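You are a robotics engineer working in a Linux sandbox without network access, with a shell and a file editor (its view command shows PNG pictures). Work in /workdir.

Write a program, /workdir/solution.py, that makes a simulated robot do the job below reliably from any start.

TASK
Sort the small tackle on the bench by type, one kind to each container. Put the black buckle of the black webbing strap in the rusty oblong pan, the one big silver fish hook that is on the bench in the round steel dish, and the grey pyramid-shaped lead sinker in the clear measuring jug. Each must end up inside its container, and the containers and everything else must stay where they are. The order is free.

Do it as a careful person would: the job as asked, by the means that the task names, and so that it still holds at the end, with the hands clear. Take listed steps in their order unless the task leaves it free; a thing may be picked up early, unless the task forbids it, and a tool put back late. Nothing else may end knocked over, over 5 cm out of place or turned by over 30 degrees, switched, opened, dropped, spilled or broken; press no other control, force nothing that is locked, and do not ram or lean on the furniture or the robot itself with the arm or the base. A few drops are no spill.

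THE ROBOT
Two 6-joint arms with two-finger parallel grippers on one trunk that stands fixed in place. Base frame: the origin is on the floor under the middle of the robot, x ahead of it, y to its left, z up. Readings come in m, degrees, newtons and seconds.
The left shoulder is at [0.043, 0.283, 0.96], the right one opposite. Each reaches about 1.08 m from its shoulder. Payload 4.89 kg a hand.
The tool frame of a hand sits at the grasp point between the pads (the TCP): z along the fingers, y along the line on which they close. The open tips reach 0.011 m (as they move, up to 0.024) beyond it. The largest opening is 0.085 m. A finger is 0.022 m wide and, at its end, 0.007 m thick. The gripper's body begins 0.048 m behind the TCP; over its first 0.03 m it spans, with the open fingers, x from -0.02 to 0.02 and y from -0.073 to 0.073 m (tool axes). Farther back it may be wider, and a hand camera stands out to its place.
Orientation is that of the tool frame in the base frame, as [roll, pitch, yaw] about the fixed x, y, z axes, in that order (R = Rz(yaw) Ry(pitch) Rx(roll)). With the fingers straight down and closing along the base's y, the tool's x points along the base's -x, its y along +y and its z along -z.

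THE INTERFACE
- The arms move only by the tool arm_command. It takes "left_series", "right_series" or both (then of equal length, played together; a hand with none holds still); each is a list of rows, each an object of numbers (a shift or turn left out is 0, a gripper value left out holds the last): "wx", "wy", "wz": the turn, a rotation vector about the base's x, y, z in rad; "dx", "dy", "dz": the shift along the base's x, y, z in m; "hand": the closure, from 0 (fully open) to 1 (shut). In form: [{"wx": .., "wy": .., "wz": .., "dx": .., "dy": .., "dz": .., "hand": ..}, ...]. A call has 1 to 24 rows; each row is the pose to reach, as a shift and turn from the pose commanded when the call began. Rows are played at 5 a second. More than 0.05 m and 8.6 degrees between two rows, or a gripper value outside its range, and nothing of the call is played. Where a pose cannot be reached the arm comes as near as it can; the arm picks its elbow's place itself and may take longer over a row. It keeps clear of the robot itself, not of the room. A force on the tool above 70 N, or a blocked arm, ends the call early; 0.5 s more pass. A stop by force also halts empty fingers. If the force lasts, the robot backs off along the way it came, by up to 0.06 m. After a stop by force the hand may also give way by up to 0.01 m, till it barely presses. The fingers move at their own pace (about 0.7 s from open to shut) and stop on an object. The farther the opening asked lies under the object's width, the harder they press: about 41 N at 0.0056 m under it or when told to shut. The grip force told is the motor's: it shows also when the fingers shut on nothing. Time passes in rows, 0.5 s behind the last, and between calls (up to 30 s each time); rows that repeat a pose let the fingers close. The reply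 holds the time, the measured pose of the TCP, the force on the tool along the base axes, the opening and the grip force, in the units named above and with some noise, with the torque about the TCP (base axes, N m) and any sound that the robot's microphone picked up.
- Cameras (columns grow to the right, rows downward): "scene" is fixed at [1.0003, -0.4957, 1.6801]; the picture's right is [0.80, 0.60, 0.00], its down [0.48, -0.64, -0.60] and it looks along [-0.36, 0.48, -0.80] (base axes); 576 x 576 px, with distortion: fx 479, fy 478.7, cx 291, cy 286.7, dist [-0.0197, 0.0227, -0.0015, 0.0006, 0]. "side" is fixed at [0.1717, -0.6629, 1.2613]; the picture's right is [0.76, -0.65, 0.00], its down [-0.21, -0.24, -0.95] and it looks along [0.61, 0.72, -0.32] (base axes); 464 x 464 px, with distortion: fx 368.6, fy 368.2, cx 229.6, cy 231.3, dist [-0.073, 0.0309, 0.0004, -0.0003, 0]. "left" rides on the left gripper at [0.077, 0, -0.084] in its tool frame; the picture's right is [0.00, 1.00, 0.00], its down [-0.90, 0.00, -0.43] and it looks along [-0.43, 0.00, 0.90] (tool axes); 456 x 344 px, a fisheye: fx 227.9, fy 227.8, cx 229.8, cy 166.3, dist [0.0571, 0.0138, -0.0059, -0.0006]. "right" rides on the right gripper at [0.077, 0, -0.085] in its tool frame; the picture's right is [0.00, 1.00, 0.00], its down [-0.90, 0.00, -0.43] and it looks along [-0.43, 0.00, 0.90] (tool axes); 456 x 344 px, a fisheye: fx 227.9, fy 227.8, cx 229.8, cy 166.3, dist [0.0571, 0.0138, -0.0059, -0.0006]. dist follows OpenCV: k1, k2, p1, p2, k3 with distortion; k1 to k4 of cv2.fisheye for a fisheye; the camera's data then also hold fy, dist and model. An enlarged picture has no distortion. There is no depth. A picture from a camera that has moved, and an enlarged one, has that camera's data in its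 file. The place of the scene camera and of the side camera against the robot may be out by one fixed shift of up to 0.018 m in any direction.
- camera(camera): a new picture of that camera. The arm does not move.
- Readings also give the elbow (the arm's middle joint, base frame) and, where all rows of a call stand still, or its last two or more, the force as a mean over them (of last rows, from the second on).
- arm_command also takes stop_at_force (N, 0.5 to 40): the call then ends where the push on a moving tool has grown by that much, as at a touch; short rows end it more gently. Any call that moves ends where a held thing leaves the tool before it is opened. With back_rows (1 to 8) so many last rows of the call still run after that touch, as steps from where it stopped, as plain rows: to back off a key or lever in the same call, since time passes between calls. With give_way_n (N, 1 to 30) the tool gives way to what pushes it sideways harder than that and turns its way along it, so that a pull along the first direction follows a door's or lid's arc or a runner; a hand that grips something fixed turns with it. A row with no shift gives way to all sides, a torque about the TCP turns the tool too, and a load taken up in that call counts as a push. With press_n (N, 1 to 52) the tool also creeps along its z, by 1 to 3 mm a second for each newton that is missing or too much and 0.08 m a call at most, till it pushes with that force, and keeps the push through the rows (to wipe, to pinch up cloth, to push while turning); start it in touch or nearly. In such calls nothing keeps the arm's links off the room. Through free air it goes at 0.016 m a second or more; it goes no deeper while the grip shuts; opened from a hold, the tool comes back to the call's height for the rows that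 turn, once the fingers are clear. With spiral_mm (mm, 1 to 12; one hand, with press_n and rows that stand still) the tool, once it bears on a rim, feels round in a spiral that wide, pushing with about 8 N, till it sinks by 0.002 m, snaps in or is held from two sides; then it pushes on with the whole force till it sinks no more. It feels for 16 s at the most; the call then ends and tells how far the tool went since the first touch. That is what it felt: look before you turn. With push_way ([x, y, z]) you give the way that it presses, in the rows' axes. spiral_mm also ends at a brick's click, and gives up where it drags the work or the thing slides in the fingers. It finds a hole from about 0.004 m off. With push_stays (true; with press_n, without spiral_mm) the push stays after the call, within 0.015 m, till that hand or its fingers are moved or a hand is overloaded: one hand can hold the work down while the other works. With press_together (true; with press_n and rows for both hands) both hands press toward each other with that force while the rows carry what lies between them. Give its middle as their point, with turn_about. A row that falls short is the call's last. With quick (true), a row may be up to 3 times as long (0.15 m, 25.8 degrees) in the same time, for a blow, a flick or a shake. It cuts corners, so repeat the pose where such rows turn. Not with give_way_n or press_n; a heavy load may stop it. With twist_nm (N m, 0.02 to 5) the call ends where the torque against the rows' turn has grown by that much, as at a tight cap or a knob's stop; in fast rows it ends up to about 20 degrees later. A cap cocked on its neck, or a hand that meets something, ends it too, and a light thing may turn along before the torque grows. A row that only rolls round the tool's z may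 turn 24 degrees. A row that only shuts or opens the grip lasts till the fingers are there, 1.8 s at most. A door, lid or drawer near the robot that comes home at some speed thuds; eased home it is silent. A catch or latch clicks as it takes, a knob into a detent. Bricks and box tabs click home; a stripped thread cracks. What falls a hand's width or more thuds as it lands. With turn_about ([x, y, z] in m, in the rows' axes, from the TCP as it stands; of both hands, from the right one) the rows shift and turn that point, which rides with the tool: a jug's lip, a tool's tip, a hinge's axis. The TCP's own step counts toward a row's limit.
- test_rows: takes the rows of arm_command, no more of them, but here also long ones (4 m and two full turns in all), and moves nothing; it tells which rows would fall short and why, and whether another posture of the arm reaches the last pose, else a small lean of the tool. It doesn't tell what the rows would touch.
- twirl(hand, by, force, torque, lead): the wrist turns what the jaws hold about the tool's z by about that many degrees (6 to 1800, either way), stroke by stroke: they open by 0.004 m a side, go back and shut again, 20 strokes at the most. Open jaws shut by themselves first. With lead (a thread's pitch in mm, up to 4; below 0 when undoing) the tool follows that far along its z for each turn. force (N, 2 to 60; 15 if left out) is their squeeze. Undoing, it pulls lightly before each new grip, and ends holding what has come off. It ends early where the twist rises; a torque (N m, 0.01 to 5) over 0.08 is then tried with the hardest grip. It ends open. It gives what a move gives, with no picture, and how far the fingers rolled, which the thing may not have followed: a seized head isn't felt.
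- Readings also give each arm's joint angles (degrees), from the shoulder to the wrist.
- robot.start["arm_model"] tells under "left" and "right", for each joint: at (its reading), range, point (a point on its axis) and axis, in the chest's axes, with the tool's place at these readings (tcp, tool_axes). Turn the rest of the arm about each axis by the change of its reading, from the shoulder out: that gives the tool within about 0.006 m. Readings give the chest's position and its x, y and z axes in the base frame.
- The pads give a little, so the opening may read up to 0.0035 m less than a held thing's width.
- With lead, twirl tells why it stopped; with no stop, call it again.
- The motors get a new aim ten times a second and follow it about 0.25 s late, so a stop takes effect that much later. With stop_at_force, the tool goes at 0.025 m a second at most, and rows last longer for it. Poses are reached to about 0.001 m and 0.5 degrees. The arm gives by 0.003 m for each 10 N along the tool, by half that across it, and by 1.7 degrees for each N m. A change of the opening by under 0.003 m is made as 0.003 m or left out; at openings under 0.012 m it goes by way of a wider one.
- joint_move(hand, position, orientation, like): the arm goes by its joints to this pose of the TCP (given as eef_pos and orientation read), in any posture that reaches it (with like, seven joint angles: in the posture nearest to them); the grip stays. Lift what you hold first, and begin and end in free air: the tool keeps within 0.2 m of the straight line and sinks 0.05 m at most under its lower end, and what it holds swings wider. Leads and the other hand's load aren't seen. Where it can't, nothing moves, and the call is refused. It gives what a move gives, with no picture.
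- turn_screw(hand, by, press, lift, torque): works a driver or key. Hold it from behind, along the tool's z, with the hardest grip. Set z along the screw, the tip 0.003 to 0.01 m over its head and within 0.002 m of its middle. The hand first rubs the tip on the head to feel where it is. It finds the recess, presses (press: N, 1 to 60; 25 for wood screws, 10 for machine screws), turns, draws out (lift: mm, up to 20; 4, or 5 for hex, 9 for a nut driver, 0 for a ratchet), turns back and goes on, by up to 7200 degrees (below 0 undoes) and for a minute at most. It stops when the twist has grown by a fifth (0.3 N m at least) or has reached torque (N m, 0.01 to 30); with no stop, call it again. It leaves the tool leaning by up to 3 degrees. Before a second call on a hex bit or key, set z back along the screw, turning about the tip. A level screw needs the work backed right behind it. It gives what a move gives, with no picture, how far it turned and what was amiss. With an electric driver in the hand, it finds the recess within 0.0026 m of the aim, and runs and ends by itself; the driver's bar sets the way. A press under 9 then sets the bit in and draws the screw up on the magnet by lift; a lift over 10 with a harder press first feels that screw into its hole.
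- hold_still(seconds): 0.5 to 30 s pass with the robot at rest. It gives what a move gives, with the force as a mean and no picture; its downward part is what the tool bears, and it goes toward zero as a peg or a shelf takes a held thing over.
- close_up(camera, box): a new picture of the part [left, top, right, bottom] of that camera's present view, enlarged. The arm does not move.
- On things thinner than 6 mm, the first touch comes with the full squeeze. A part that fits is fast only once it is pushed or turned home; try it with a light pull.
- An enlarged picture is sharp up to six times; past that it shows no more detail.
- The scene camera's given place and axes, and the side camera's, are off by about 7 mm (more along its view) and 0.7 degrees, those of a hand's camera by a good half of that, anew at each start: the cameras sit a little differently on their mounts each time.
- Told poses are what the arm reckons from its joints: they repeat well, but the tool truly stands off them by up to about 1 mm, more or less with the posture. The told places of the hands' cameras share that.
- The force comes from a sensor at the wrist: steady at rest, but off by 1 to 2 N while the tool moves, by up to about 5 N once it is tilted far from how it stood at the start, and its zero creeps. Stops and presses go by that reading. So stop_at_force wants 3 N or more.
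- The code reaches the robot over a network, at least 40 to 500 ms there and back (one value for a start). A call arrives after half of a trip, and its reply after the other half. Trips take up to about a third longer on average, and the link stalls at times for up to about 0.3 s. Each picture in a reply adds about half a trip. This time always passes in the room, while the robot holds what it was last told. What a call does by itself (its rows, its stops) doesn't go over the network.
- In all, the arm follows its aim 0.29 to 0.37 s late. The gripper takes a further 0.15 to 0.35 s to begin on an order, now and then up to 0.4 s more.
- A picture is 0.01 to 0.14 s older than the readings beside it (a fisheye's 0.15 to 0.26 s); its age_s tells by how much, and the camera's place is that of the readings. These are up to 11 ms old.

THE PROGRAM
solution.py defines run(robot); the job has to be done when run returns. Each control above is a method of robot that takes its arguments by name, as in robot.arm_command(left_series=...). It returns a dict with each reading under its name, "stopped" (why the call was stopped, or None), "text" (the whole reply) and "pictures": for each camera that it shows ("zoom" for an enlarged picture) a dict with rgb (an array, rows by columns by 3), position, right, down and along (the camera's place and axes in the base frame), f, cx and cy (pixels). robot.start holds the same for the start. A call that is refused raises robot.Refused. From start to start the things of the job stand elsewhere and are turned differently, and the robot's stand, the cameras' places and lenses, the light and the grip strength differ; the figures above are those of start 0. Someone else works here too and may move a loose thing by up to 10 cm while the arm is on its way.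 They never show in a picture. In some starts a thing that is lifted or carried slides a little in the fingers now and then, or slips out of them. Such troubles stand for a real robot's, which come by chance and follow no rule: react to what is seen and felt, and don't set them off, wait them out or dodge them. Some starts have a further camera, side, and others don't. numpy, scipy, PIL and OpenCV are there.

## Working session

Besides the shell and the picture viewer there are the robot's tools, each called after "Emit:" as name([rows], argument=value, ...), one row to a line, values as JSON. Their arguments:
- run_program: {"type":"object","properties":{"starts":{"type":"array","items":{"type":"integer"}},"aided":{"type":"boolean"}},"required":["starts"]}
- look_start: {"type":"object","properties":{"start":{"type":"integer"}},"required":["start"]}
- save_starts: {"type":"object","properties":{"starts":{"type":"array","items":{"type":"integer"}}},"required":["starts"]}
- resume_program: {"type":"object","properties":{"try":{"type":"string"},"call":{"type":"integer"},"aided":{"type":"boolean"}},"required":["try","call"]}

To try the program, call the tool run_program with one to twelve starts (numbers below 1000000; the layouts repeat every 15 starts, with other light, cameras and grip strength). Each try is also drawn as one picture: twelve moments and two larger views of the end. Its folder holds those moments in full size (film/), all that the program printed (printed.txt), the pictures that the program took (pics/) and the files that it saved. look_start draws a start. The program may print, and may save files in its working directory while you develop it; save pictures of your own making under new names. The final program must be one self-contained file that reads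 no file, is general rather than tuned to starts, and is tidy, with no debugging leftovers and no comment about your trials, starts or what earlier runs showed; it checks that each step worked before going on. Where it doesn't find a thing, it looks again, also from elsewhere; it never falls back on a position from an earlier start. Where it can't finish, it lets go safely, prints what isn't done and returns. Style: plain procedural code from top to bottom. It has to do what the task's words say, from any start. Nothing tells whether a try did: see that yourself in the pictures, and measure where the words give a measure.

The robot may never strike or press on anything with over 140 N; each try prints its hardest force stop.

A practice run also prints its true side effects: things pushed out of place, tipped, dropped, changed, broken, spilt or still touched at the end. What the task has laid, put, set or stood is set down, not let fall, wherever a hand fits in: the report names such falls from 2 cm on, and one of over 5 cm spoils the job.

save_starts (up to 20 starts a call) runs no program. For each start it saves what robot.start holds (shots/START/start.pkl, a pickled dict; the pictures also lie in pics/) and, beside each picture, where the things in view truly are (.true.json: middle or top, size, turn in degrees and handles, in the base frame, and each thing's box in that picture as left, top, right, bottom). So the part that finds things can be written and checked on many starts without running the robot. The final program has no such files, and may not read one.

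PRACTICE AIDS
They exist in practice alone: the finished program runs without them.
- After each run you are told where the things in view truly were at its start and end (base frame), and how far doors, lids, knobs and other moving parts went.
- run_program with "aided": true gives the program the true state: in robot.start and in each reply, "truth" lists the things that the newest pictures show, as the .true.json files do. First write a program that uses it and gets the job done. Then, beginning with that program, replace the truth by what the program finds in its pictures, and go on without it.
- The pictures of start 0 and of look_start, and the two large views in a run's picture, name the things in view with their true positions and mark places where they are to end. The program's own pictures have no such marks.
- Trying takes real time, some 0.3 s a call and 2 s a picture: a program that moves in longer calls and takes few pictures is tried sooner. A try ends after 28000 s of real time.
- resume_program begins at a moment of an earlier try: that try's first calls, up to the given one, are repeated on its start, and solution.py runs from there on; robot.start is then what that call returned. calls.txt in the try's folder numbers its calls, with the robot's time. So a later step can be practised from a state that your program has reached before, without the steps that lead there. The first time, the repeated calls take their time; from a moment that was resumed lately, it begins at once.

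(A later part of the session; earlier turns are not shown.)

Emit:
run_program(starts=[32,33,34,35], aided=true)

```text
start 32: the program ran to its end; ended at 762 s after 384 calls; force stops 0; side effects: none; picture: runs/013_start32/film.png
truly, at the start (base frame, m): strap buckle middle [0.603, 0.046, 0.799], turned -85.0 degrees; rusty loaf pan middle [0.608, -0.194, 0.824], turned 172.0 degrees; big fishing hook middle [0.559, 0.488, 0.796], turned 104.0 degrees; steel parts dish middle [0.922, 0.225, 0.814], turned 84.0 degrees; small lead pyramid sinker middle [0.722, 0.297, 0.803], turned 120.0 degrees; measuring jug middle [0.808, -0.294, 0.867], turned -91.0 degrees; black webbing strap middle [0.615, 0.015, 0.798], its own corners [[0.607, 0.1, 0.795], [0.589, 0.098, 0.795], [0.596, 0.029, 0.796], [0.588, 0.013, 0.796]], 88% lying open
truly, at the end (base frame, m): strap buckle middle [0.649, -0.199, 0.809], turned -12.0 degrees; rusty loaf pan middle [0.608, -0.194, 0.824], turned 172.0 degrees; big fishing hook middle [0.924, 0.225, 0.809], turned 105.0 degrees; steel parts dish middle [0.922, 0.225, 0.814], turned 84.0 degrees; small lead pyramid sinker middle [0.809, -0.295, 0.807], turned -137.0 degrees; measuring jug middle [0.808, -0.295, 0.867], turned -91.0 degrees
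truly, parts that move: drive head switch turns from 0 (shut) to 48 (open) degrees: -0 at the start, -0 to -0 on the way, -0 at the end; speed dial turns from 0 (shut) to 240 (open) degrees: 0 at the start, 0 to 0 on the way, 0 at the end; counter zero key slides from 0 (shut) to 2 (open) mm: -0 at the start, -0 to -0 on the way, -0 at the end; take-up switch turns from 0 (shut) to 48 (open) degrees: -0 at the start, -0 to -0 on the way, -0 at the end; tool drawer slides from 0 (shut) to 320 (open) mm: 0 at the start, 0 to 0 on the way, 0 at the end; power switch turns from 0 (shut) to 48 (open) degrees: -0 at the start, -0 to -0 on the way, -0 at the end; kitchen scale tare button slides from 0 (shut) to 2 (open) mm: -0 at the start, -0 to -0 on the way, -0 at the end; degreaser bottle trigger turns from 0 (shut) to 20 (open) degrees: -0 at the start, -0 to -0 on the way, -0 at the end
The sinker lies in the jug.
The hook lies in the dish.
The buckle lies in the pan.
SLIP*5 DROP-buckle no-b DROP-buckle no-b DROP-buckle no-b DROP-buckle no-b miss no-b*2 DROP-buckle*2 no-s no-b cpu 66

start 33: the program ran to its end; ended at 1016 s after 420 calls; force stops 0; side effects: none; picture: runs/013_start33/film.png
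truly, at the start (base frame, m): strap buckle middle [0.686, 0.279, 0.798], turned 83.0 degrees; rusty loaf pan middle [0.57, -0.01, 0.821], turned -174.0 degrees; big fishing hook middle [0.507, 0.113, 0.795], turned -133.0 degrees; steel parts dish middle [0.801, 0.307, 0.813], turned -178.0 degrees; small lead pyramid sinker middle [0.644, 0.394, 0.804], turned 132.0 degrees; measuring jug middle [0.864, -0.192, 0.866], turned -160.0 degrees; drive head switch middle [0.799, 0.438, 0.884], turned to -0.0 degrees (shut 0.0, open 48.0); speed dial middle [0.801, 0.507, 0.875], turned to 0.0 degrees (shut 0.0, open 240.0); take-up switch middle [0.786, 0.573, 0.884], turned to -0.0 degrees (shut 0.0, open 48.0); black webbing strap middle [0.681, 0.312, 0.797], its own corners [[0.671, 0.227, 0.794], [0.688, 0.225, 0.794], [0.696, 0.295, 0.795], [0.708, 0.308, 0.795]], 88% lying open
truly, at the end (base frame, m): strap buckle middle [0.528, 0.001, 0.802], turned 91.0 degrees; rusty loaf pan middle [0.57, -0.01, 0.821], turned -174.0 degrees; big fishing hook middle [0.8, 0.307, 0.808], turned -134.0 degrees; steel parts dish middle [0.801, 0.307, 0.813], turned -178.0 degrees; small lead pyramid sinker middle [0.88, -0.173, 0.808], turned 89.0 degrees; measuring jug middle [0.864, -0.193, 0.866], turned -160.0 degrees
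truly, parts that move: drive head switch turns from 0 (shut) to 48 (open) degrees: -0 at the start, -0 to -0 on the way, -0 at the end; speed dial turns from 0 (shut) to 240 (open) degrees: 0 at the start, 0 to 0 on the way, 0 at the end; take-up switch turns from 0 (shut) to 48 (open) degrees: -0 at the start, -0 to -0 on the way, -0 at the end; counter zero key slides from 0 (shut) to 2 (open) mm: -0 at the start, -0 to -0 on the way, -0 at the end; tool drawer slides from 0 (shut) to 320 (open) mm: 0 at the start, 0 to 0 on the way, 0 at the end; power switch turns from 0 (shut) to 48 (open) degrees: -0 at the start, -0 to -0 on the way, -0 at the end; kitchen scale tare button slides from 0 (shut) to 2 (open) mm: -0 at the start, -0 to -0 on the way, -0 at the end; degreaser bottle trigger turns from 0 (shut) to 20 (open) degrees: -0 at the start, -0 to -0 on the way, -0 at the end
The sinker lies in the jug.
The hook lies in the dish.
The buckle lies in the pan.
DROP-buckle no-b DROP-buckle*3 no-b miss DROP-buckle*2 no-b miss no-b miss*2 no-b miss no-b miss no-b miss no-b miss no-b miss no-b miss no-b cpu 69

start 34: the program ran to its end; ended at 1215 s after 669 calls; force stops 0; side effects: none; picture: runs/013_start34/film.png
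truly, at the start (base frame, m): strap buckle middle [0.625, -0.022, 0.802], turned -152.0 degrees; rusty loaf pan middle [0.564, -0.219, 0.825], turned -78.0 degrees; big fishing hook middle [0.702, 0.422, 0.799], turned 149.0 degrees; steel parts dish middle [0.933, 0.179, 0.819], turned 107.0 degrees; small lead pyramid sinker middle [0.522, 0.069, 0.807], turned 35.0 degrees; measuring jug middle [0.754, -0.364, 0.87], turned 160.0 degrees
truly, at the end (base frame, m): strap buckle middle [0.642, -0.118, 0.808], turned -176.0 degrees; rusty loaf pan middle [0.564, -0.219, 0.825], turned -78.0 degrees; big fishing hook middle [0.935, 0.18, 0.814], turned 150.0 degrees; steel parts dish middle [0.933, 0.179, 0.819], turned 107.0 degrees; small lead pyramid sinker middle [0.765, -0.374, 0.811], turned 131.0 degrees; measuring jug middle [0.746, -0.363, 0.87], turned 163.0 degrees
truly, parts that move: drive head switch turns from 0 (shut) to 48 (open) degrees: -0 at the start, -0 to -0 on the way, -0 at the end; speed dial turns from 0 (shut) to 240 (open) degrees: 0 at the start, 0 to 0 on the way, 0 at the end; take-up switch turns from 0 (shut) to 48 (open) degrees: -0 at the start, -0 to -0 on the way, -0 at the end; tool drawer slides from 0 (shut) to 320 (open) mm: 0 at the start, 0 to 0 on the way, 0 at the end; counter zero key slides from 0 (shut) to 2 (open) mm: -0 at the start, -0 to -0 on the way, -0 at the end; power switch turns from 0 (shut) to 48 (open) degrees: -0 at the start, -0 to -0 on the way, -0 at the end; degreaser bottle trigger turns from 0 (shut) to 20 (open) degrees: -0 at the start, -0 to -0 on the way, -0 at the end; tackle drawer slides from 0 (shut) to 320 (open) mm: 0 at the start, 0 to 0 on the way, 0 at the end
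The sinker lies in the jug.
The hook lies in the dish.
Not done: the buckle could not be brought into the pan.
no-j*3 SLIP no-s SLIP*2 DROP-buckle no-b DROP-buckle no-b DROP-buckle no-b miss no-b*5 miss no-b*5 miss no-b*5 miss no-b*5 miss no-b miss no-b*5 miss no-b*5 miss no-b*5 miss no-b*5 miss no-b*5 miss no-b*5 miss no-b*5 miss no-p no-b*5 miss no-b*5 miss no-b*5 miss no-b*5 miss no-b*5 miss no-b*5 miss no-b*5 miss no-b*5 miss no-b*5 miss no-b*5 miss no-b*5 miss no-b*5 miss cpu 159

start 35: the program ran to its end; ended at 1385 s after 702 calls; force stops 0; side effects: chip on the floor; chip was pushed out of place; loaf pan was pushed out of place; loaf pan was dropped, not set down; picture: runs/013_start35/film.png
truly, at the start (base frame, m): strap buckle middle [0.647, 0.112, 0.806], turned 156.0 degrees; rusty loaf pan middle [0.492, -0.291, 0.829], turned -87.0 degrees; big fishing hook middle [0.672, 0.181, 0.803], turned -130.0 degrees; steel parts dish middle [0.835, 0.202, 0.823], turned 90.0 degrees; small lead pyramid sinker middle [0.593, 0.288, 0.81], turned -156.0 degrees; measuring jug middle [0.747, -0.325, 0.873], turned 60.0 degrees; drive head switch middle [0.792, 0.338, 0.891], turned to -0.0 degrees (shut 0.0, open 48.0); speed dial middle [0.801, 0.406, 0.882], turned to 0.0 degrees (shut 0.0, open 240.0); take-up switch middle [0.795, 0.473, 0.891], turned to -0.0 degrees (shut 0.0, open 48.0); black webbing strap middle [0.614, 0.117, 0.804], its own corners [[0.692, 0.082, 0.801], [0.699, 0.098, 0.801], [0.635, 0.126, 0.803], [0.625, 0.142, 0.803]], 88% lying open; counter zero key middle [0.86, 0.332, 0.872], slid to -0.0 (shut 0.0, open 0.002); power switch middle [0.796, 0.533, 0.891], turned to -0.0 degrees (shut 0.0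, open 48.0)
truly, at the end (base frame, m): strap buckle middle [0.558, -0.348, 0.806], turned 164.0 degrees; rusty loaf pan middle [0.779, -0.472, 0.029], turned 176.0 degrees; big fishing hook middle [0.835, 0.203, 0.818], turned -128.0 degrees; steel parts dish middle [0.835, 0.202, 0.823], turned 90.0 degrees; small lead pyramid sinker middle [0.765, -0.352, 0.812], turned 67.0 degrees; measuring jug middle [0.747, -0.325, 0.873], turned 60.0 degrees
truly, parts that move: drive head switch turns from 0 (shut) to 48 (open) degrees: -0 at the start, -0 to -0 on the way, -0 at the end; speed dial turns from 0 (shut) to 240 (open) degrees: 0 at the start, 0 to 0 on the way, 0 at the end; take-up switch turns from 0 (shut) to 48 (open) degrees: -0 at the start, -0 to -0 on the way, -0 at the end; counter zero key slides from 0 (shut) to 2 (open) mm: -0 at the start, -0 to -0 on the way, -0 at the end; power switch turns from 0 (shut) to 48 (open) degrees: -0 at the start, -0 to -0 on the way, -0 at the end; tool drawer slides from 0 (shut) to 320 (open) mm: 0 at the start, 0 to 0 on the way, 0 at the end; kitchen scale tare button slides from 0 (shut) to 2 (open) mm: -0 at the start, -0 to -0 on the way, -0 at the end; degreaser bottle trigger turns from 0 (shut) to 20 (open) degrees: -0 at the start, -0 to -0 on the way, -0 at the end
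The sinker lies in the jug.
The hook lies in the dish.
Not done: the pan for the buckle is not found.
no-s DROP-buckle no-b DROP-buckle no-b*2 miss*11 no-b*5 lump no-b*5 lump DROP-buckle no-b miss*10 no-b*2 DROP-buckle no-b*5 lump no-b*5 lump DROP-buckle no-b*5 lump DROP-buckle no-p*10 cpu 108
```

```bash
cd /workdir && ls && wc -l main.py && sed -n 1,330p main.py
```

```text
aided2.py
base_aided.py
build.py
collect.py
collect2.py
data.py
devtail.py
dv.py
e1.py
e2.py
e3.py
e4.py
e5.py
e6.py
ed.py
exp1.py
main.py
main_old1.py
mont.py
pics
runs
shots
solution.py
start0
t_all.py
t_cal.py
t_find.py
t_h.py
t_j.py
t_k.py
t_l.py
t_m.py
t_mos.py
t_shape.py
t_sv.py
tmp
vision.py
905 main.py
"""Sorts the tackle: the sinker into the jug, the hook into the dish and the strap's buckle into the pan.

Everything is found by fitting outlines to the edges in the hand cameras' pictures.
Lengths are in metres and angles in radians, but the outlines are drawn in millimetres and degrees.
"""
from itertools import product

import cv2
import numpy as np
from scipy.ndimage import maximum_filter1d
from scipy.optimize import least_squares, minimize
from scipy.spatial import cKDTree
from scipy.spatial.transform import Rotation

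JOBS = (('sinker', 'jug'), ('hook', 'dish'), ('buckle', 'pan'))
CONTAINERS = [container for _, container in JOBS]
LUMP_AREAS = {'sinker': (0.00015, 0.0011), 'buckle': (0.0006, 0.006)}
ATTEMPTS = 14

UP = np.array([0.0, 0.0, 1.0])
FINGERS_DOWN = np.diag([-1.0, 1.0, -1.0])
ARM_BASE = {'left': np.array([0.06, 0.42]), 'right': np.array([0.06, -0.42])}
PARKED = {'left': np.array([0.36, 0.42, 1.2]), 'right': np.array([0.36, -0.42, 1.2])}
UPRIGHT_REACH = 0.90
FULL_GAP = 0.085
ROW = ('dx', 'dy', 'dz', 'wx', 'wy', 'wz')

WORK_AREA = (0.36, -0.50, 1.04, 0.64)
ROUGH_BENCH_HEIGHT = 0.80
TRAVEL_HEIGHT = 0.22
CARRY_HEIGHT = 0.07
OVER_RIM = 0.038
STRAP_LIFT = 0.29
TALL = 0.11
CALIBRATION_SPOT = {'left': (0.64, 0.30), 'right': (0.64, 0.05)}
SURVEY_SPOTS = {'left': ((0.60, 0.20), (0.60, 0.46), (0.80, 0.44), (0.80, 0.20)),
                'right': ((0.58, -0.05), (0.79, -0.08), (0.79, -0.30), (0.58, -0.30))}
WIDE, MEDIUM, NEAR = [125, 0, 335, 200], [150, 40, 310, 200], [160, 0, 300, 140]


# Shapes

def unit(angle):
    return np.array([np.cos(angle), np.sin(angle)])


def arc(radius, start, end, z, middle=(0, 0)):
    return [(*(middle + radius * unit(a)), z) for a in np.radians(np.linspace(start, end, 25))]


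def oblong(a, b, corner, z):
    line = []
    for k, (i, j) in enumerate(((1, 1), (-1, 1), (-1, -1), (1, -1))):
        line += arc(corner, 90 * k, 90 * k + 90, z, (i * (a - corner), j * (b - corner)))[::6]
    return line + line[:1]


def model(parts, inside, **facts):
    """A shape to look for: evenly spread points and tangents along each part of its outline, and points inside it."""
    points, tangents = [], []
    for line in parts:
        line = np.array(line, float) / 1000
        run = np.r_[0, np.cumsum(np.linalg.norm(np.diff(line, axis=0), axis=1))]
        cuts = np.array([np.interp(np.linspace(0, run[-1], 49), run, c) for c in line.T]).T
        points.append((cuts[1:] + cuts[:-1]) / 2)
        tangents.append(np.diff(cuts, axis=0))
    return dict(facts, points=np.array(points), tangents=np.array(tangents), inside=np.array(inside, float) / 1000)


def hook_model(side):
    parts = [[(0, -13.2, 1), (25, -13.2, 1)], [(25, -13.2, 1), (49, -13.2, 1)], arc(13.1, 180, 270, 1),
             arc(13.1, 90, 180, 1), [(0, 13.2, 1), (15, 10.6, 1)], arc(3.3, 0, 360, 1, (52.4, -13.2))]
    return model([np.array(part) * (1, side, 1) for part in parts], [(x, -13.2 * side, 1) for x in range(0, 48, 4)],
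                 level=0.001, cell=0.0008, turns=range(0, 360, 5), sizes=(0.95, 1.05), free=[0, 1, 3, 4],
                 least=0.45, tones=((-9, -0.95), (9, -0.08)), middle=0.021, slack=0.008, spare=-0.0012, tilts=(0,),
                 grips=((4, 0, 0, 30), (21, -6.6 * side, 90, 70), (28, -13.2 * side, 0, 4)))


def sinker_model():
    parts = [[(-5.5, -10, 19.7), (32, -2.8, 5.4)], [(-5.5, 10, 19.7), (32, 2.8, 5.4)],
             [(-5.5, -10, 19.7), (-5.5, 10, 19.7)]]
    return model(parts, [(x, y * (9 - x / 5.2), 17.6 - 0.38 * x) for x in range(-2, 28, 4) for y in (-0.5, 0, 0.5)],
                 level=0.015, cell=0.0008, turns=range(0, 360, 8), sizes=(0.95, 1.07), free=[0, 1, 3, 4],
                 least=0.54, tones=((-9, -0.95), (9, -0.15)), middle=0.012, slack=0.008, spare=0.001, tilts=(0, -17, 17, -32, 32),
                 grips=((2.5, 0, 0, 19), (19, 0, 90, 49)))


def buckle_model():
    parts = [[(-13, y, 4), (13, 1.06 * y, 4)] for y in (-11.5, 11.5)]
    parts += [[(x, -10, 4), (x, 10, 4)] for x in (-13.2, -2.5, 3.3, 13)]
    return model(parts, [(x, y, 4) for x in range(-10, 11, 5) for y in range(-8, 9, 4)],
                 level=0.004, cell=0.0006, turns=range(0, 360, 10), sizes=(1.0,), free=[0, 1, 3],
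                 least=0.25, tones=((-9, -0.95), (0.4, -0.15)), middle=0, slack=0.008, spare=-0.001, tilts=(0,),
                 grips=((0, 0, 0, 25), (0, 0, 90, 27)))


def pan_model():
    rim, mouth = oblong(114, 59.5, 16, 57), oblong(104, 51.5, 12, 57)
    return model([rim[:11], rim[10:], mouth[:11], mouth[10:]], oblong(96, 47, 12, 30),
                 level=0.057, cell=0.0016, turns=range(0, 180, 3), sizes=(0.96, 1.0, 1.04), free=[0, 1, 3, 4, 5],
                 least=0.42, tones=((-9, -0.4), (-0.2, 9)), room=(0.1, 0.048), roundness=8, floor=0.003, release=0.03, reach=0.94)


def dish_model():
    return model([arc(73.5, 0, 180, 42), arc(73.5, 180, 360, 42), arc(62, 0, 360, 14)], arc(35, 0, 360, 14),
                 level=0.042, cell=0.0014, turns=(0,), sizes=np.arange(0.88, 1.13, 0.03), free=[0, 1, 4],
                 least=0.5, tones=((-9, -0.95), (9, -0.15)), room=(0.062, 0.062), roundness=2, floor=0.014, release=0.037, reach=0.94)


def jug_model():
    halves = [[(96, 9 * side, 131)] + arc(59, 9 * side, 125 * side, 145) + [(-69, 9 * side, 145), (-71, 0, 145)]
              for side in (1, -1)]
    return model(halves + [arc(48, 0, 360, 2)], arc(35, 0, 360, 2),
                 level=0.145, cell=0.0012, turns=range(0, 360, 6), sizes=(0.95, 1.0, 1.05), free=[0, 1, 3, 4],
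                 least=0.38, tones=((-9, -0.45), (9, 9)), room=(0.05, 0.05), roundness=2, floor=0.002, release=0.109, reach=0.86)


MODELS = {'dish': [dish_model()], 'pan': [pan_model()], 'jug': [jug_model()],
          'sinker': [sinker_model()], 'hook': [hook_model(1), hook_model(-1)], 'buckle': [buckle_model()]}


def placed(pose, points):
    """Points of a model at pose: x, y, z, yaw, size and relative width."""
    x, y, z, yaw, size, width = pose
    c, s = unit(yaw)
    return (np.asarray(points) * size * (1, width, 1)) @ np.array([[c, s, 0], [-s, c, 0], [0, 0, 1]]) + (x, y, z)


def middle_of(fit):
    return placed(fit['pose'], (fit['model'].get('middle', 0), 0, 0))


def outline_of(fit):
    return placed(fit['pose'], fit['model']['points'].reshape(-1, 3))


def lies_in(job, point, container):
    if container not in job['found']:
        return False
    shape, (x, y, _, yaw, size, _) = (job['found'][container][key] for key in ('model', 'pose'))
    local = np.array([unit(yaw), unit(yaw + np.pi / 2)]) @ (point[:2] - (x, y)) / size
    return np.linalg.norm(local / shape['room'], shape['roundness']) < 1


# Camera geometry

def corrected(view, fix):
    """The view with its camera shifted and turned on its mount by fix."""
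    return dict(view, position=view['position'] + fix[:3] @ view['axes'],
                axes=Rotation.from_rotvec(fix[3:]).as_matrix() @ view['axes'])


def project(view, points):
    local = (points - view['position']) @ view['axes'].T
    return local[..., :2] / np.maximum(local[..., 2:], 1e-3) * view['f'] + view['centre']


def on_plane(view, pixels, z):
    rays = np.c_[(pixels - view['centre']) / view['f'], np.ones(len(pixels))] @ view['axes']
    return view['position'][:2] + rays[:, :2] * (z - view['position'][2]) / rays[:, 2:]


def shared_marks(views, z):
    """For each two views, the pixels of the marks in the wood that both show."""
    sift = cv2.SIFT_create(1200, contrastThreshold=0.01)
    marks, pairs = [], []
    for index, view in enumerate(views):
        grey = np.log(view['rgb'].mean(2).astype(np.float32) + 10)
        detail = np.clip(128 + 400 * (grey - cv2.GaussianBlur(grey, (0, 0), 12)), 0, 255)
        points, looks = sift.detectAndCompute(detail.astype(np.uint8), None)
        if len(points) < 10:
            continue
        pixels = np.array([point.pt for point in points])
        for other, other_pixels, other_looks in marks:
            matches = [(m.queryIdx, m.trainIdx) for m, n in cv2.BFMatcher().knnMatch(looks, other_looks, 2)
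                       if m.distance < 0.8 * n.distance]
            ours, theirs = np.array(matches, int).reshape(-1, 2).T
            a, b = pixels[ours], other_pixels[theirs]
            near = np.linalg.norm(on_plane(view, a, z) - on_plane(views[other], b, z), axis=1) < 0.04
            if near.sum() >= 10:
                pairs.append((index, other, a[near], b[near]))
        marks.append((index, pixels, looks))
    return pairs


def calibration(views, z):
    """How each hand camera sits on its mount, and the bench's height, so that the views agree on the wood."""
    pairs = shared_marks(views, z)
    likely = np.tile([0.003, 0.003, 0.006, 0.005, 0.005, 0.005], 2)

    def gaps(x):
        fixed = [corrected(view, x[:6] if view['hand'] == 'left' else x[6:12]) for view in views]
        return np.concatenate([on_plane(fixed[i], a, x[12]) - on_plane(fixed[j], b, x[12]) for i, j, a, b in pairs])

    if not pairs:
        return None
    share = np.concatenate([np.full(len(a), min(1, 40 / len(a))) for _, _, a, _ in pairs])
    x = np.r_[np.zeros(12), z]
    for spread in (0.012, 0.006, 0.003, 0.002, 0.001, 0.001):
        weight = np.sqrt(share)[:, None] / (1 + (gaps(x) ** 2).sum(1, keepdims=True) / spread ** 2) / 0.001
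        x = least_squares(lambda x: np.r_[(gaps(x) * weight).ravel(), x[:12] / likely], x, x_scale=0.01).x
    return {'left': x[:6], 'right': x[6:12]}, x[12]


# Finding shapes in pictures

def tones_of(rgb):
    """Lightness and warmth of each pixel."""
    logs = np.log(rgb.astype(np.float32) + 8)
    return np.stack([logs.mean(-1), logs[..., 0] - logs[..., 2]], -1)


def top_view(view, area, z, cell):
    """The view laid on the level z over area (x0, y0, x1, y1): its tones against the wood's, and its edges."""
    x, y = np.meshgrid(np.arange(area[0], area[2], cell), np.arange(area[1], area[3], cell), indexing='ij')
    pixels = project(view, np.dstack([x, y, np.full_like(x, z)])).astype(np.float32)
    picture = view['rgb'].astype(np.float32)
    shrink = cell * view['f'] / (view['position'][2] - z)
    if shrink > 1.2:
        picture = cv2.GaussianBlur(picture, (0, 0), 0.4 * shrink)
    flat = cv2.remap(picture, pixels, None, cv2.INTER_LINEAR, borderMode=cv2.BORDER_REPLICATE)
    last_row = min(picture.shape[0], project(view, view['fingertips'])[1])
    seen = ((pixels > 3) & (pixels < (picture.shape[1] - 4, last_row - 4))).all(2)
    tones = tones_of(flat) - view['wood']
    smooth = cv2.GaussianBlur(tones, (0, 0), 0.7) * np.float32([1, 1.5])
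    field = ((cv2.Sobel(smooth, cv2.CV_32F, 0, 1) + 1j * cv2.Sobel(smooth, cv2.CV_32F, 1, 0)) ** 2).sum(2) / 64
    grain = cv2.GaussianBlur(np.minimum(np.abs(field), 0.01), (0, 0), 6)
    field = field / (np.abs(field) + 0.012 ** 2 + 0.3 * grain) * seen
    return {'tones': tones, 'edges': np.dstack([field.real, field.imag]).astype(np.float32),
            'seen': seen.astype(np.float32), 'eye': view['position'], 'corner': np.array(area[:2]), 'z': z, 'cell': cell}


def around(point, half):
    return point[0] - half, point[1] - half, point[0] + half, point[1] + half


def cells(sheet, points):
    rays = points - sheet['eye']
    flat = sheet['eye'][:2] + rays[..., :2] * (sheet['z'] - sheet['eye'][2]) / rays[..., 2:]
    return (flat - sheet['corner']) / sheet['cell']


def sample(layer, at):
    return cv2.remap(layer, at[..., ::-1].astype(np.float32), None, cv2.INTER_LINEAR)


def edge_directions(tangents):
    angle = 2 * np.arctan2(tangents[..., 1], tangents[..., 0])
    return -np.stack([np.cos(angle), np.sin(angle)], -1)


def agreement(sheets, layers, shape, pose):
    """For each part of the outline, how well edges follow it (1 at best), and how much of it is in view."""
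    points, ahead = placed(pose, shape['points']), placed(pose, shape['points'] + shape['tangents'])
    total = seen = 0
    for sheet, layer in zip(sheets, layers):
        at = cells(sheet, points)
        shown = sample(sheet['seen'], at)
        total = total + shown * (sample(layer, at) * edge_directions(cells(sheet, ahead) - at)).sum(2)
        seen = seen + shown
    return total.sum(1) / (seen.sum(1) + 2), np.minimum(seen, 1).mean(1)


def radius_of(shape):
    return np.linalg.norm(shape['points'][..., :2], axis=-1).max()


def candidates(views, shape, area, z, count):
    """The best poses for the shape in area, found by sliding its outline over the views' joined edges."""
    cell = shape['cell']
    half = int(radius_of(shape) * max(shape['sizes']) / (2 * cell)) + 1
    padded = np.array(area) + 2 * cell * half * np.array([-1, -1, 1, 1])
    field = seen = 0
    for view in views:
        sheet = top_view(view, padded, z + shape['level'], cell)
        field, seen = field + sheet['edges'], seen + sheet['seen']
    field = field / np.maximum(seen, 1)[..., None]
    field = (cv2.GaussianBlur(field, (0, 0), 1.6) - 0.7 * cv2.GaussianBlur(field, (0, 0), 7))[::2, ::2]
    level = np.abs(shape['points'][..., 2].mean(1) - shape['level']) < 0.02
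    options = [(yaw, size, 1) for yaw in np.radians(shape['turns']) for size in shape['sizes']]
    best, which = -np.inf, 0
    for index, option in enumerate(options):
        pose = (0, 0, 0, *option)
        at = np.rint(placed(pose, shape['points'][level])[..., :2].reshape(-1, 2) / (2 * cell)).astype(int)
        stencil = np.zeros((2 * half + 1, 2 * half + 1, 2), np.float32)
        np.add.at(stencil, tuple((at + half).T), edge_directions(placed(pose, shape['tangents'][level])).reshape(-1, 2))
        score = cv2.matchTemplate(field, stencil, cv2.TM_CCORR)
        best, which = np.maximum(best, score), np.where(score > best, index, which)
    poses = []
    for _ in range(count):
        i, j = np.unravel_index(best.argmax(), best.shape)
        poses.append(np.array([area[0] + 2 * cell * i, area[1] + 2 * cell * j, z, *options[which[i, j]]]))
        cv2.circle(best, (int(j), int(i)), 6, float(best.min()), -1)
    return poses


def strain(pose):
    return 2 * (pose[4] - 1) ** 2 + 6 * (pose[5] - 1) ** 2


def refine(views, shape, pose, free):
    """Fits the outline to the edges in the views, varying the entries free of its pose."""
    cell, radius = shape['cell'], radius_of(shape)
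    area = around(pose, 1.25 * radius + 0.5 * shape['level'] + 0.015)
    sheets = [top_view(view, area, pose[2] + shape['level'], cell) for view in views]
    sheets = [sheet for sheet in sheets if sheet['seen'].any()] or sheets[:1]
    moves = np.diag([cell, cell, 0, cell / radius, cell / radius, cell / radius])[free]

    def cost(x):
        trial = pose + x @ moves
        return strain(trial) - agreement(sheets, layers, shape, trial)[0].mean()

    x = np.zeros(len(free))
    for blur in (2.5, 1.2):
        layers = [cv2.GaussianBlur(sheet['edges'], (0, 0), blur) for sheet in sheets]
        simplex = x + np.r_[np.zeros((1, len(x))), blur * np.eye(len(x))]
        x = minimize(cost, x, method='Nelder-Mead', options={'initial_simplex': simplex, 'xatol': 0.1, 'fatol': 0.002}).x
    pose = pose + x @ moves
    parts, seen = agreement(sheets, layers, shape, pose)
    inside = placed(pose, shape['inside'])[None]
    tones = np.concatenate([sample(sheet['tones'], cells(sheet, inside))[sample(sheet['seen'], cells(sheet, inside)) > 0.99]
                            for sheet in sheets])
    return {'model': shape, 'pose': pose, 'parts': parts, 'seen': seen,
            'tones': np.median(tones, 0) if len(tones) else np.zeros(2)}


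def merit(fit):
    """How well a fit shows its shape; 0 where its size or its tones are wrong."""
    (low, high), sizes = fit['model']['tones'], fit['model']['sizes']
    parts = fit['parts'][fit['seen'] > 0.25]
```

```bash
cd /workdir && sed -n 330,640p main.py
```

```text
    parts = fit['parts'][fit['seen'] > 0.25]
    if not (len(parts) and sizes[0] - 0.06 < fit['pose'][4] < sizes[-1] + 0.11
            and (fit['tones'] > low).all() and (fit['tones'] < high).all()):
        return 0
    return (parts.mean() + 3 * parts.min()) / 4 - strain(fit['pose'])


def convincing(job, name, fit):
    """Whether a fit is good and in a likely place. Steel in the steel dish shows less well than on wood."""
    spot = middle_of(fit)[:2]
    within = [other for other in CONTAINERS if other != name and lies_in(job, spot, other)]
    least = fit['model']['least'] * (0.75 if name == 'hook' and 'dish' in within else 1)
    return (merit(fit) > least and (spot > WORK_AREA[:2]).all() and (spot < WORK_AREA[2:]).all()
            and not (name in CONTAINERS and within))


def keep_best(job, name, fits, in_view):
    """Notes the best of the fits as the named thing's place. False where none is convincing."""
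    fits = [fit for fit in fits if fit['seen'].mean() > in_view and convincing(job, name, fit)]
    if fits:
        job['found'][name] = max(fits, key=merit)
    return bool(fits)


def find(job, views, name, area):
    """Looks for the named thing in area: on the bench and, if it is small, also on top of something."""
    count = 16 if area == WORK_AREA else 8
    for z in job['bench'] + np.array([0] if name in CONTAINERS else [0, 0.06]):
        fits = [refine(views, shape, pose, shape['free'])
                for shape in MODELS[name] for pose in candidates(views, shape, area, z, count)]
        if keep_best(job, name, fits, 0.7 if name in CONTAINERS else 0.95):
            return True
    return False


def still_there(job, view, name):
    fit = job['found'][name]
    return keep_best(job, name, [refine([view], fit['model'], fit['pose'], [0, 1])], 0.3)


def off_wood(job, views, cell):
    """For each cell of the work area, how many views show wood there, how many something else, how many a container."""
    counts = 0
    for view in views:
        sheet = top_view(view, WORK_AREA, job['bench'] + 0.007, cell)
        kind = np.uint8(sheet['tones'][..., 1] < -0.28)
        for fit in [job['found'][name] for name in CONTAINERS if name in job['found']]:
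            hull = cv2.convexHull(np.int32(np.rint(cells(sheet, outline_of(fit))[:, ::-1])).copy())
            cv2.fillConvexPoly(kind, hull, 2)
        counts = counts + (kind == np.arange(3)[:, None, None]) * sheet['seen']
    return counts


def map_clutter(job, views):
    """Notes points on all that is neither bare wood nor a container, and which of them are no part of the tackle.

    Big things count as tall, the floor and small things as flat.
    """
    wood, other, hidden = off_wood(job, views, 0.005)
    votes = other - wood - hidden
    _, big = cv2.connectedComponents(cv2.morphologyEx(np.uint8(votes > 0), cv2.MORPH_OPEN, np.ones((11, 11))))
    tall = (big > 0) & ~np.isin(big, big[:14])
    points = np.c_[WORK_AREA[:2] + 0.005 * np.argwhere(votes >= 0), job['bench'] + TALL * tall[votes >= 0]]
    apart = [np.linalg.norm(points - job['found'][thing]['pose'][:3], axis=1) > 0.15
             for thing in LUMP_AREAS if thing in job['found']]
    job['clutter'], job['others'] = points, points[(big[votes >= 0] > 0) | np.all(apart, axis=0)]


def lump_fit(job, points, thickness):
    """A fit for a lump of no known shape, to be gripped across any of its thickest places."""
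    middle, grips = points[thickness.argmax()], []
    while thickness.any() and len(grips) < 8:
        spot = points[thickness.argmax()]
        near = np.linalg.norm(points - spot, axis=1) < 0.028
        x, y = np.linalg.eigh(np.cov(points[near].T))[1][:, 1]
        grips.append((*(1000 * (spot - middle)), np.degrees(np.arctan2(y, x)), 20))
        thickness = thickness * ~near
    grips.append((0, 0, grips[0][2] + 90, 20))
    shape = {'grips': grips, 'tilts': (0, -17, 17, -32, 32), 'middle': 0, 'slack': 0.03, 'spare': -0.0012}
    return {'model': shape, 'pose': np.r_[middle, job['bench'], 0, 1, 1], 'lump': True}


def find_lump(job, views, name):
    """Looks for the sinker or the strap as a grey lump where there was bare wood, for when it has fallen askew."""
    least, most = LUMP_AREAS.get(name, (0, 0))
    wood, other, hidden = off_wood(job, views, 0.002)
    grid = WORK_AREA[:2] + 0.002 * np.dstack(np.indices(wood.shape))
    distance, nearest = cKDTree(job['others'][:, :2]).query(grid, distance_upper_bound=0.007)
    tall = np.r_[job['others'][:, 2] > job['bench'], False][nearest]
    doubtful = tall | np.pad((wood + other + hidden)[3:-3, 3:-3] == 0, 3, constant_values=True)
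    mask = ((other > wood) | doubtful) & (np.isinf(distance) | tall)
    mask = cv2.morphologyEx(np.uint8(mask), cv2.MORPH_OPEN, np.ones((5, 5)))
    count, labels = cv2.connectedComponents(mask)
    for lump in sorted((labels == label for label in range(1, count)), key=np.sum, reverse=True):
        if least < lump.sum() * 0.002 ** 2 < most and not doubtful[lump].any():
            job['found'][name] = lump_fit(job, grid[lump], cv2.distanceTransform(mask, cv2.DIST_L2, 5)[lump])
            return True
    return False


def obstacles(job, but=None):
    outlines = [outline_of(job['found'][name]) for name in CONTAINERS if name in job['found'] and name != but]
    return np.concatenate([job['clutter']] + outlines)


# Moving

def pose_of(job, hand):
    turn = Rotation.from_euler('xyz', job['now'][hand + '_orientation'], degrees=True).as_matrix()
    return np.array(job['now'][hand + '_eef_pos']), turn


def gap_of(job, hand):
    return job['now'][hand + '_finger_gap']


def yaw_of(turn):
    return np.arctan2(-turn[0, 1], turn[1, 1])


def wrapped(angle, period):
    return (angle + period / 2) % period - period / 2


def reach(hand, point):
    return np.linalg.norm(point[..., :2] - ARM_BASE[hand], axis=-1)


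def nearer_hand(point):
    return min(ARM_BASE, key=lambda hand: reach(hand, point))


def heading(hand, point):
    """The direction of the arm's plane with the tool at the point."""
    x, y = point[:2] - ARM_BASE[hand]
    return np.arctan2(y, x) + np.arcsin(0.134 / reach(hand, point)) * np.sign(ARM_BASE[hand][1])


def fingertips(gap):
    """How far the fingertips stand out beyond the TCP at this opening."""
    return np.sqrt(0.057 ** 2 - (gap / 2 - 0.0055) ** 2) - 0.0324


def pointing_down(hand, point, yaw, least_lean=0):
    """The tool's orientation at yaw, leaning outwards no more than the arm needs to reach the point."""
    leans = np.radians(np.arange(45, least_lean - 1, -1))
    wrist_out = np.sqrt(reach(hand, point) ** 2 - 0.134 ** 2) - 0.242 * np.sin(leans) - 0.1 * np.cos(leans)
    wrist_up = point[2] - 0.96 + 0.242 * np.cos(leans) - 0.1 * np.sin(leans)
    lean = leans[np.hypot(wrist_out, wrist_up) < 0.795].min(initial=leans[0])
    turn = Rotation.from_rotvec([*(lean * unit(heading(hand, point) - np.pi / 2)), 0]) * Rotation.from_rotvec(yaw * UP)
    return turn.as_matrix() @ FINGERS_DOWN


def crowding(points, tcp, turn, gap, span=0):
    """By how much the points come nearer than is comfortable to the gripper, its camera and a load of this span."""
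    x, y, z = ((points - tcp) @ turn).T
    wide = np.interp(-z, (-0.024, 0.01, 0.028, 0.068), (gap / 2 + 0.007, gap / 2 + 0.014, gap / 2 + 0.032, 0.068))
    thick = np.interp(-z, (0, 0.03, 0.07, 0.08), (0.011, 0.02, 0.02, 0.045))
    gripper = np.max([abs(y) - wide, abs(x) - np.maximum(thick, span), z - 0.024], axis=0)
    camera = np.linalg.norm([x - 0.08, y, np.maximum(z + 0.1, 0)], axis=0) - 0.03
    return 0.01 - np.minimum(gripper, camera).min(initial=0.01)


def standing_near(job, point):
    """The points of obstacles that stand up from the bench within the gripper's span of the point."""
    points = obstacles(job)
    return points[(points[:, 2] > job['bench'] + 0.02) & (np.linalg.norm(points[:, :2] - point[:2], axis=1) < 0.2)]


def follow(job, hand, poses, step, **guard):
    """Moves the tool through the poses in straight lines. False where it is stopped on the way or falls short."""
    path = [pose_of(job, hand)]
    for (start, facing), (target, turn) in zip(path + poses, poses):
        swing = Rotation.from_matrix(turn @ facing.T).as_rotvec()
        count = 1 + int(max(np.linalg.norm(target - start) / step, np.linalg.norm(swing) / 0.125))
        path += [(start + share * (target - start), Rotation.from_rotvec(share * swing).as_matrix() @ facing)
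                 for share in (np.arange(count) + 0.5) / count]
    path += 2 * poses[-1:]
    for last in reversed(range(len(path) - 1, 0, -24)):
        (start, facing), *batch = path[max(last - 24, 0):last + 1]
        shifts = [np.r_[target - start, Rotation.from_matrix(turn @ facing.T).as_rotvec()] for target, turn in batch]
        rows = [dict(zip(ROW, shift.tolist())) for shift in shifts]
        job['now'] = job['robot'].arm_command(**{hand + '_series': rows}, **guard)
        if job['now']['stopped']:
            return False
    short = pose_of(job, hand)[0] - poses[-1][0]
    if np.linalg.norm(short) < 0.006:
        return True
    if np.linalg.norm(job['now'][hand + '_ft_force']) > 8:
        job['now'] = job['robot'].arm_command(**{hand + '_series': 2 * [dict(zip(ROW, short.tolist()))]})
    return False


def move(job, hand, target, turn, step=0.045, **guard):
    """Moves the tool straight to one pose, turning the way round that the wrist allows."""
    start, facing = pose_of(job, hand)
    poses = [(target, turn)]
    if abs(yaw_of(turn) - yaw_of(facing)) > 2.4:
        halfway = (start + target) / 2
        poses.insert(0, (halfway, pointing_down(hand, halfway, (yaw_of(turn) + yaw_of(facing)) / 2)))
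    return follow(job, hand, poses, step, **guard)


def move_over(job, hand, spot, z, yaw, step=0.035, **guard):
    target = np.r_[spot[:2], z]
    return move(job, hand, target, pointing_down(hand, target, yaw), step, **guard)


def advance(job, hand, by, step, **guard):
    """Moves the tool along its fingers."""
    start, turn = pose_of(job, hand)
    return move(job, hand, start + by * turn[:, 2], turn, step, **guard)


def rise(job, hand, z):
    start, turn = pose_of(job, hand)
    return start[2] > z - 0.005 or move_over(job, hand, start, z, yaw_of(turn))


def set_gap(job, hand, gap):
    job['now'] = job['robot'].arm_command(**{hand + '_series': [{'hand': float(np.clip(1 - gap / FULL_GAP, 0, 1))}]})


def park(job, hand):
    if np.linalg.norm(pose_of(job, hand)[0] - PARKED[hand]) > 0.01:
        rise(job, hand, job['bench'] + TRAVEL_HEIGHT)
        move(job, hand, PARKED[hand], FINGERS_DOWN)


def travel(job, hand, target, turn):
    """Takes the empty hand to the target above everything on the bench, with the other hand out of the way."""
    park(job, 'left' if hand == 'right' else 'right')
    rise(job, hand, min(target[2], job['bench'] + TRAVEL_HEIGHT))
    return move(job, hand, target, turn)


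# Looking

def snapshot(job, hand, box):
    picture = job['robot'].close_up(camera=hand, box=box)['pictures']['zoom']
    tcp, turn = pose_of(job, hand)
    return {'hand': hand, 'rgb': picture['rgb'], 'f': picture['f'], 'centre': np.array([picture['cx'], picture['cy']]),
            'position': np.array(picture['position']), 'axes': np.array([picture[k] for k in ('right', 'down', 'along')]),
            'fingertips': tcp + turn @ (0.012, 0, 0.026)}


def adjusted(job, view):
    wood = np.float32([np.median(tones_of(view['rgb'])[..., 0]), job['warmth'][view['hand']]])
    return dict(corrected(view, job['fix'][view['hand']]), wood=wood)


def look(job, hand, box):
    return adjusted(job, snapshot(job, hand, box))


def view_pose(hand, point, distance, yaw):
    """The tool's pose from which its camera looks straight down at the point."""
    for lean in range(0, 45, 2):
        turn = pointing_down(hand, point, yaw, lean)
        tcp = point - turn @ (0.07, 0, distance - 0.085)
        if pointing_down(hand, tcp, yaw)[2, 2] <= turn[2, 2] + 1e-6:
            break
    return tcp, turn


def sweep(job, hand):
    """Pictures of this hand's side of the bench, each time from somewhat different places."""
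    aside = 0.03 * min(job['surveys'], 1) * unit(2.4 * job['surveys'])
    views = []
    for spot in SURVEY_SPOTS[hand]:
        target = np.r_[spot + aside, job['bench'] + 0.34]
        travel(job, hand, target, pointing_down(hand, target, 0, 15 * (spot[0] > 0.7)))
        views.append(snapshot(job, hand, WIDE))
    return views


def first_survey(job):
    """Calibrates the cameras on the bench and looks for everything. False where the bench can't be made out."""
    close, wide = [], []
    for hand in ARM_BASE:
        for yaw, height in ((-1.2, 0.18), (0, 0.30), (1.2, 0.18)):
            target = np.r_[CALIBRATION_SPOT[hand], job['bench'] + height]
            travel(job, hand, target, pointing_down(hand, target, yaw))
            close.append(snapshot(job, hand, MEDIUM))
        job['warmth'][hand] = np.percentile([tones_of(view['rgb'])[..., 1] for view in close[-3:]], 70)
        wide += sweep(job, hand)
    job['surveys'] += 1
    result = calibration(close + wide, job['bench'])
    if result is None:
        return False
    job['fix'], job['bench'] = result
    views = [adjusted(job, view) for view in wide]
    for name in MODELS:
        find(job, views, name, WORK_AREA)
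    map_clutter(job, views)
    return True


def look_at(job, spot, distance, yaw, box):
    """A view of the spot on the bench from above."""
    point = np.r_[np.clip(spot[:2], WORK_AREA[:2], WORK_AREA[2:]), job['bench']]
    hand = nearer_hand(point)
    travel(job, hand, *view_pose(hand, point, distance, yaw))
    return look(job, hand, box)


def look_again(job, name, lumps=True):
    """Looks for the thing where it was last, then round about from several sides."""
    if name not in job['found']:
        return False
    spot, views = middle_of(job['found'][name])[:2], []
```

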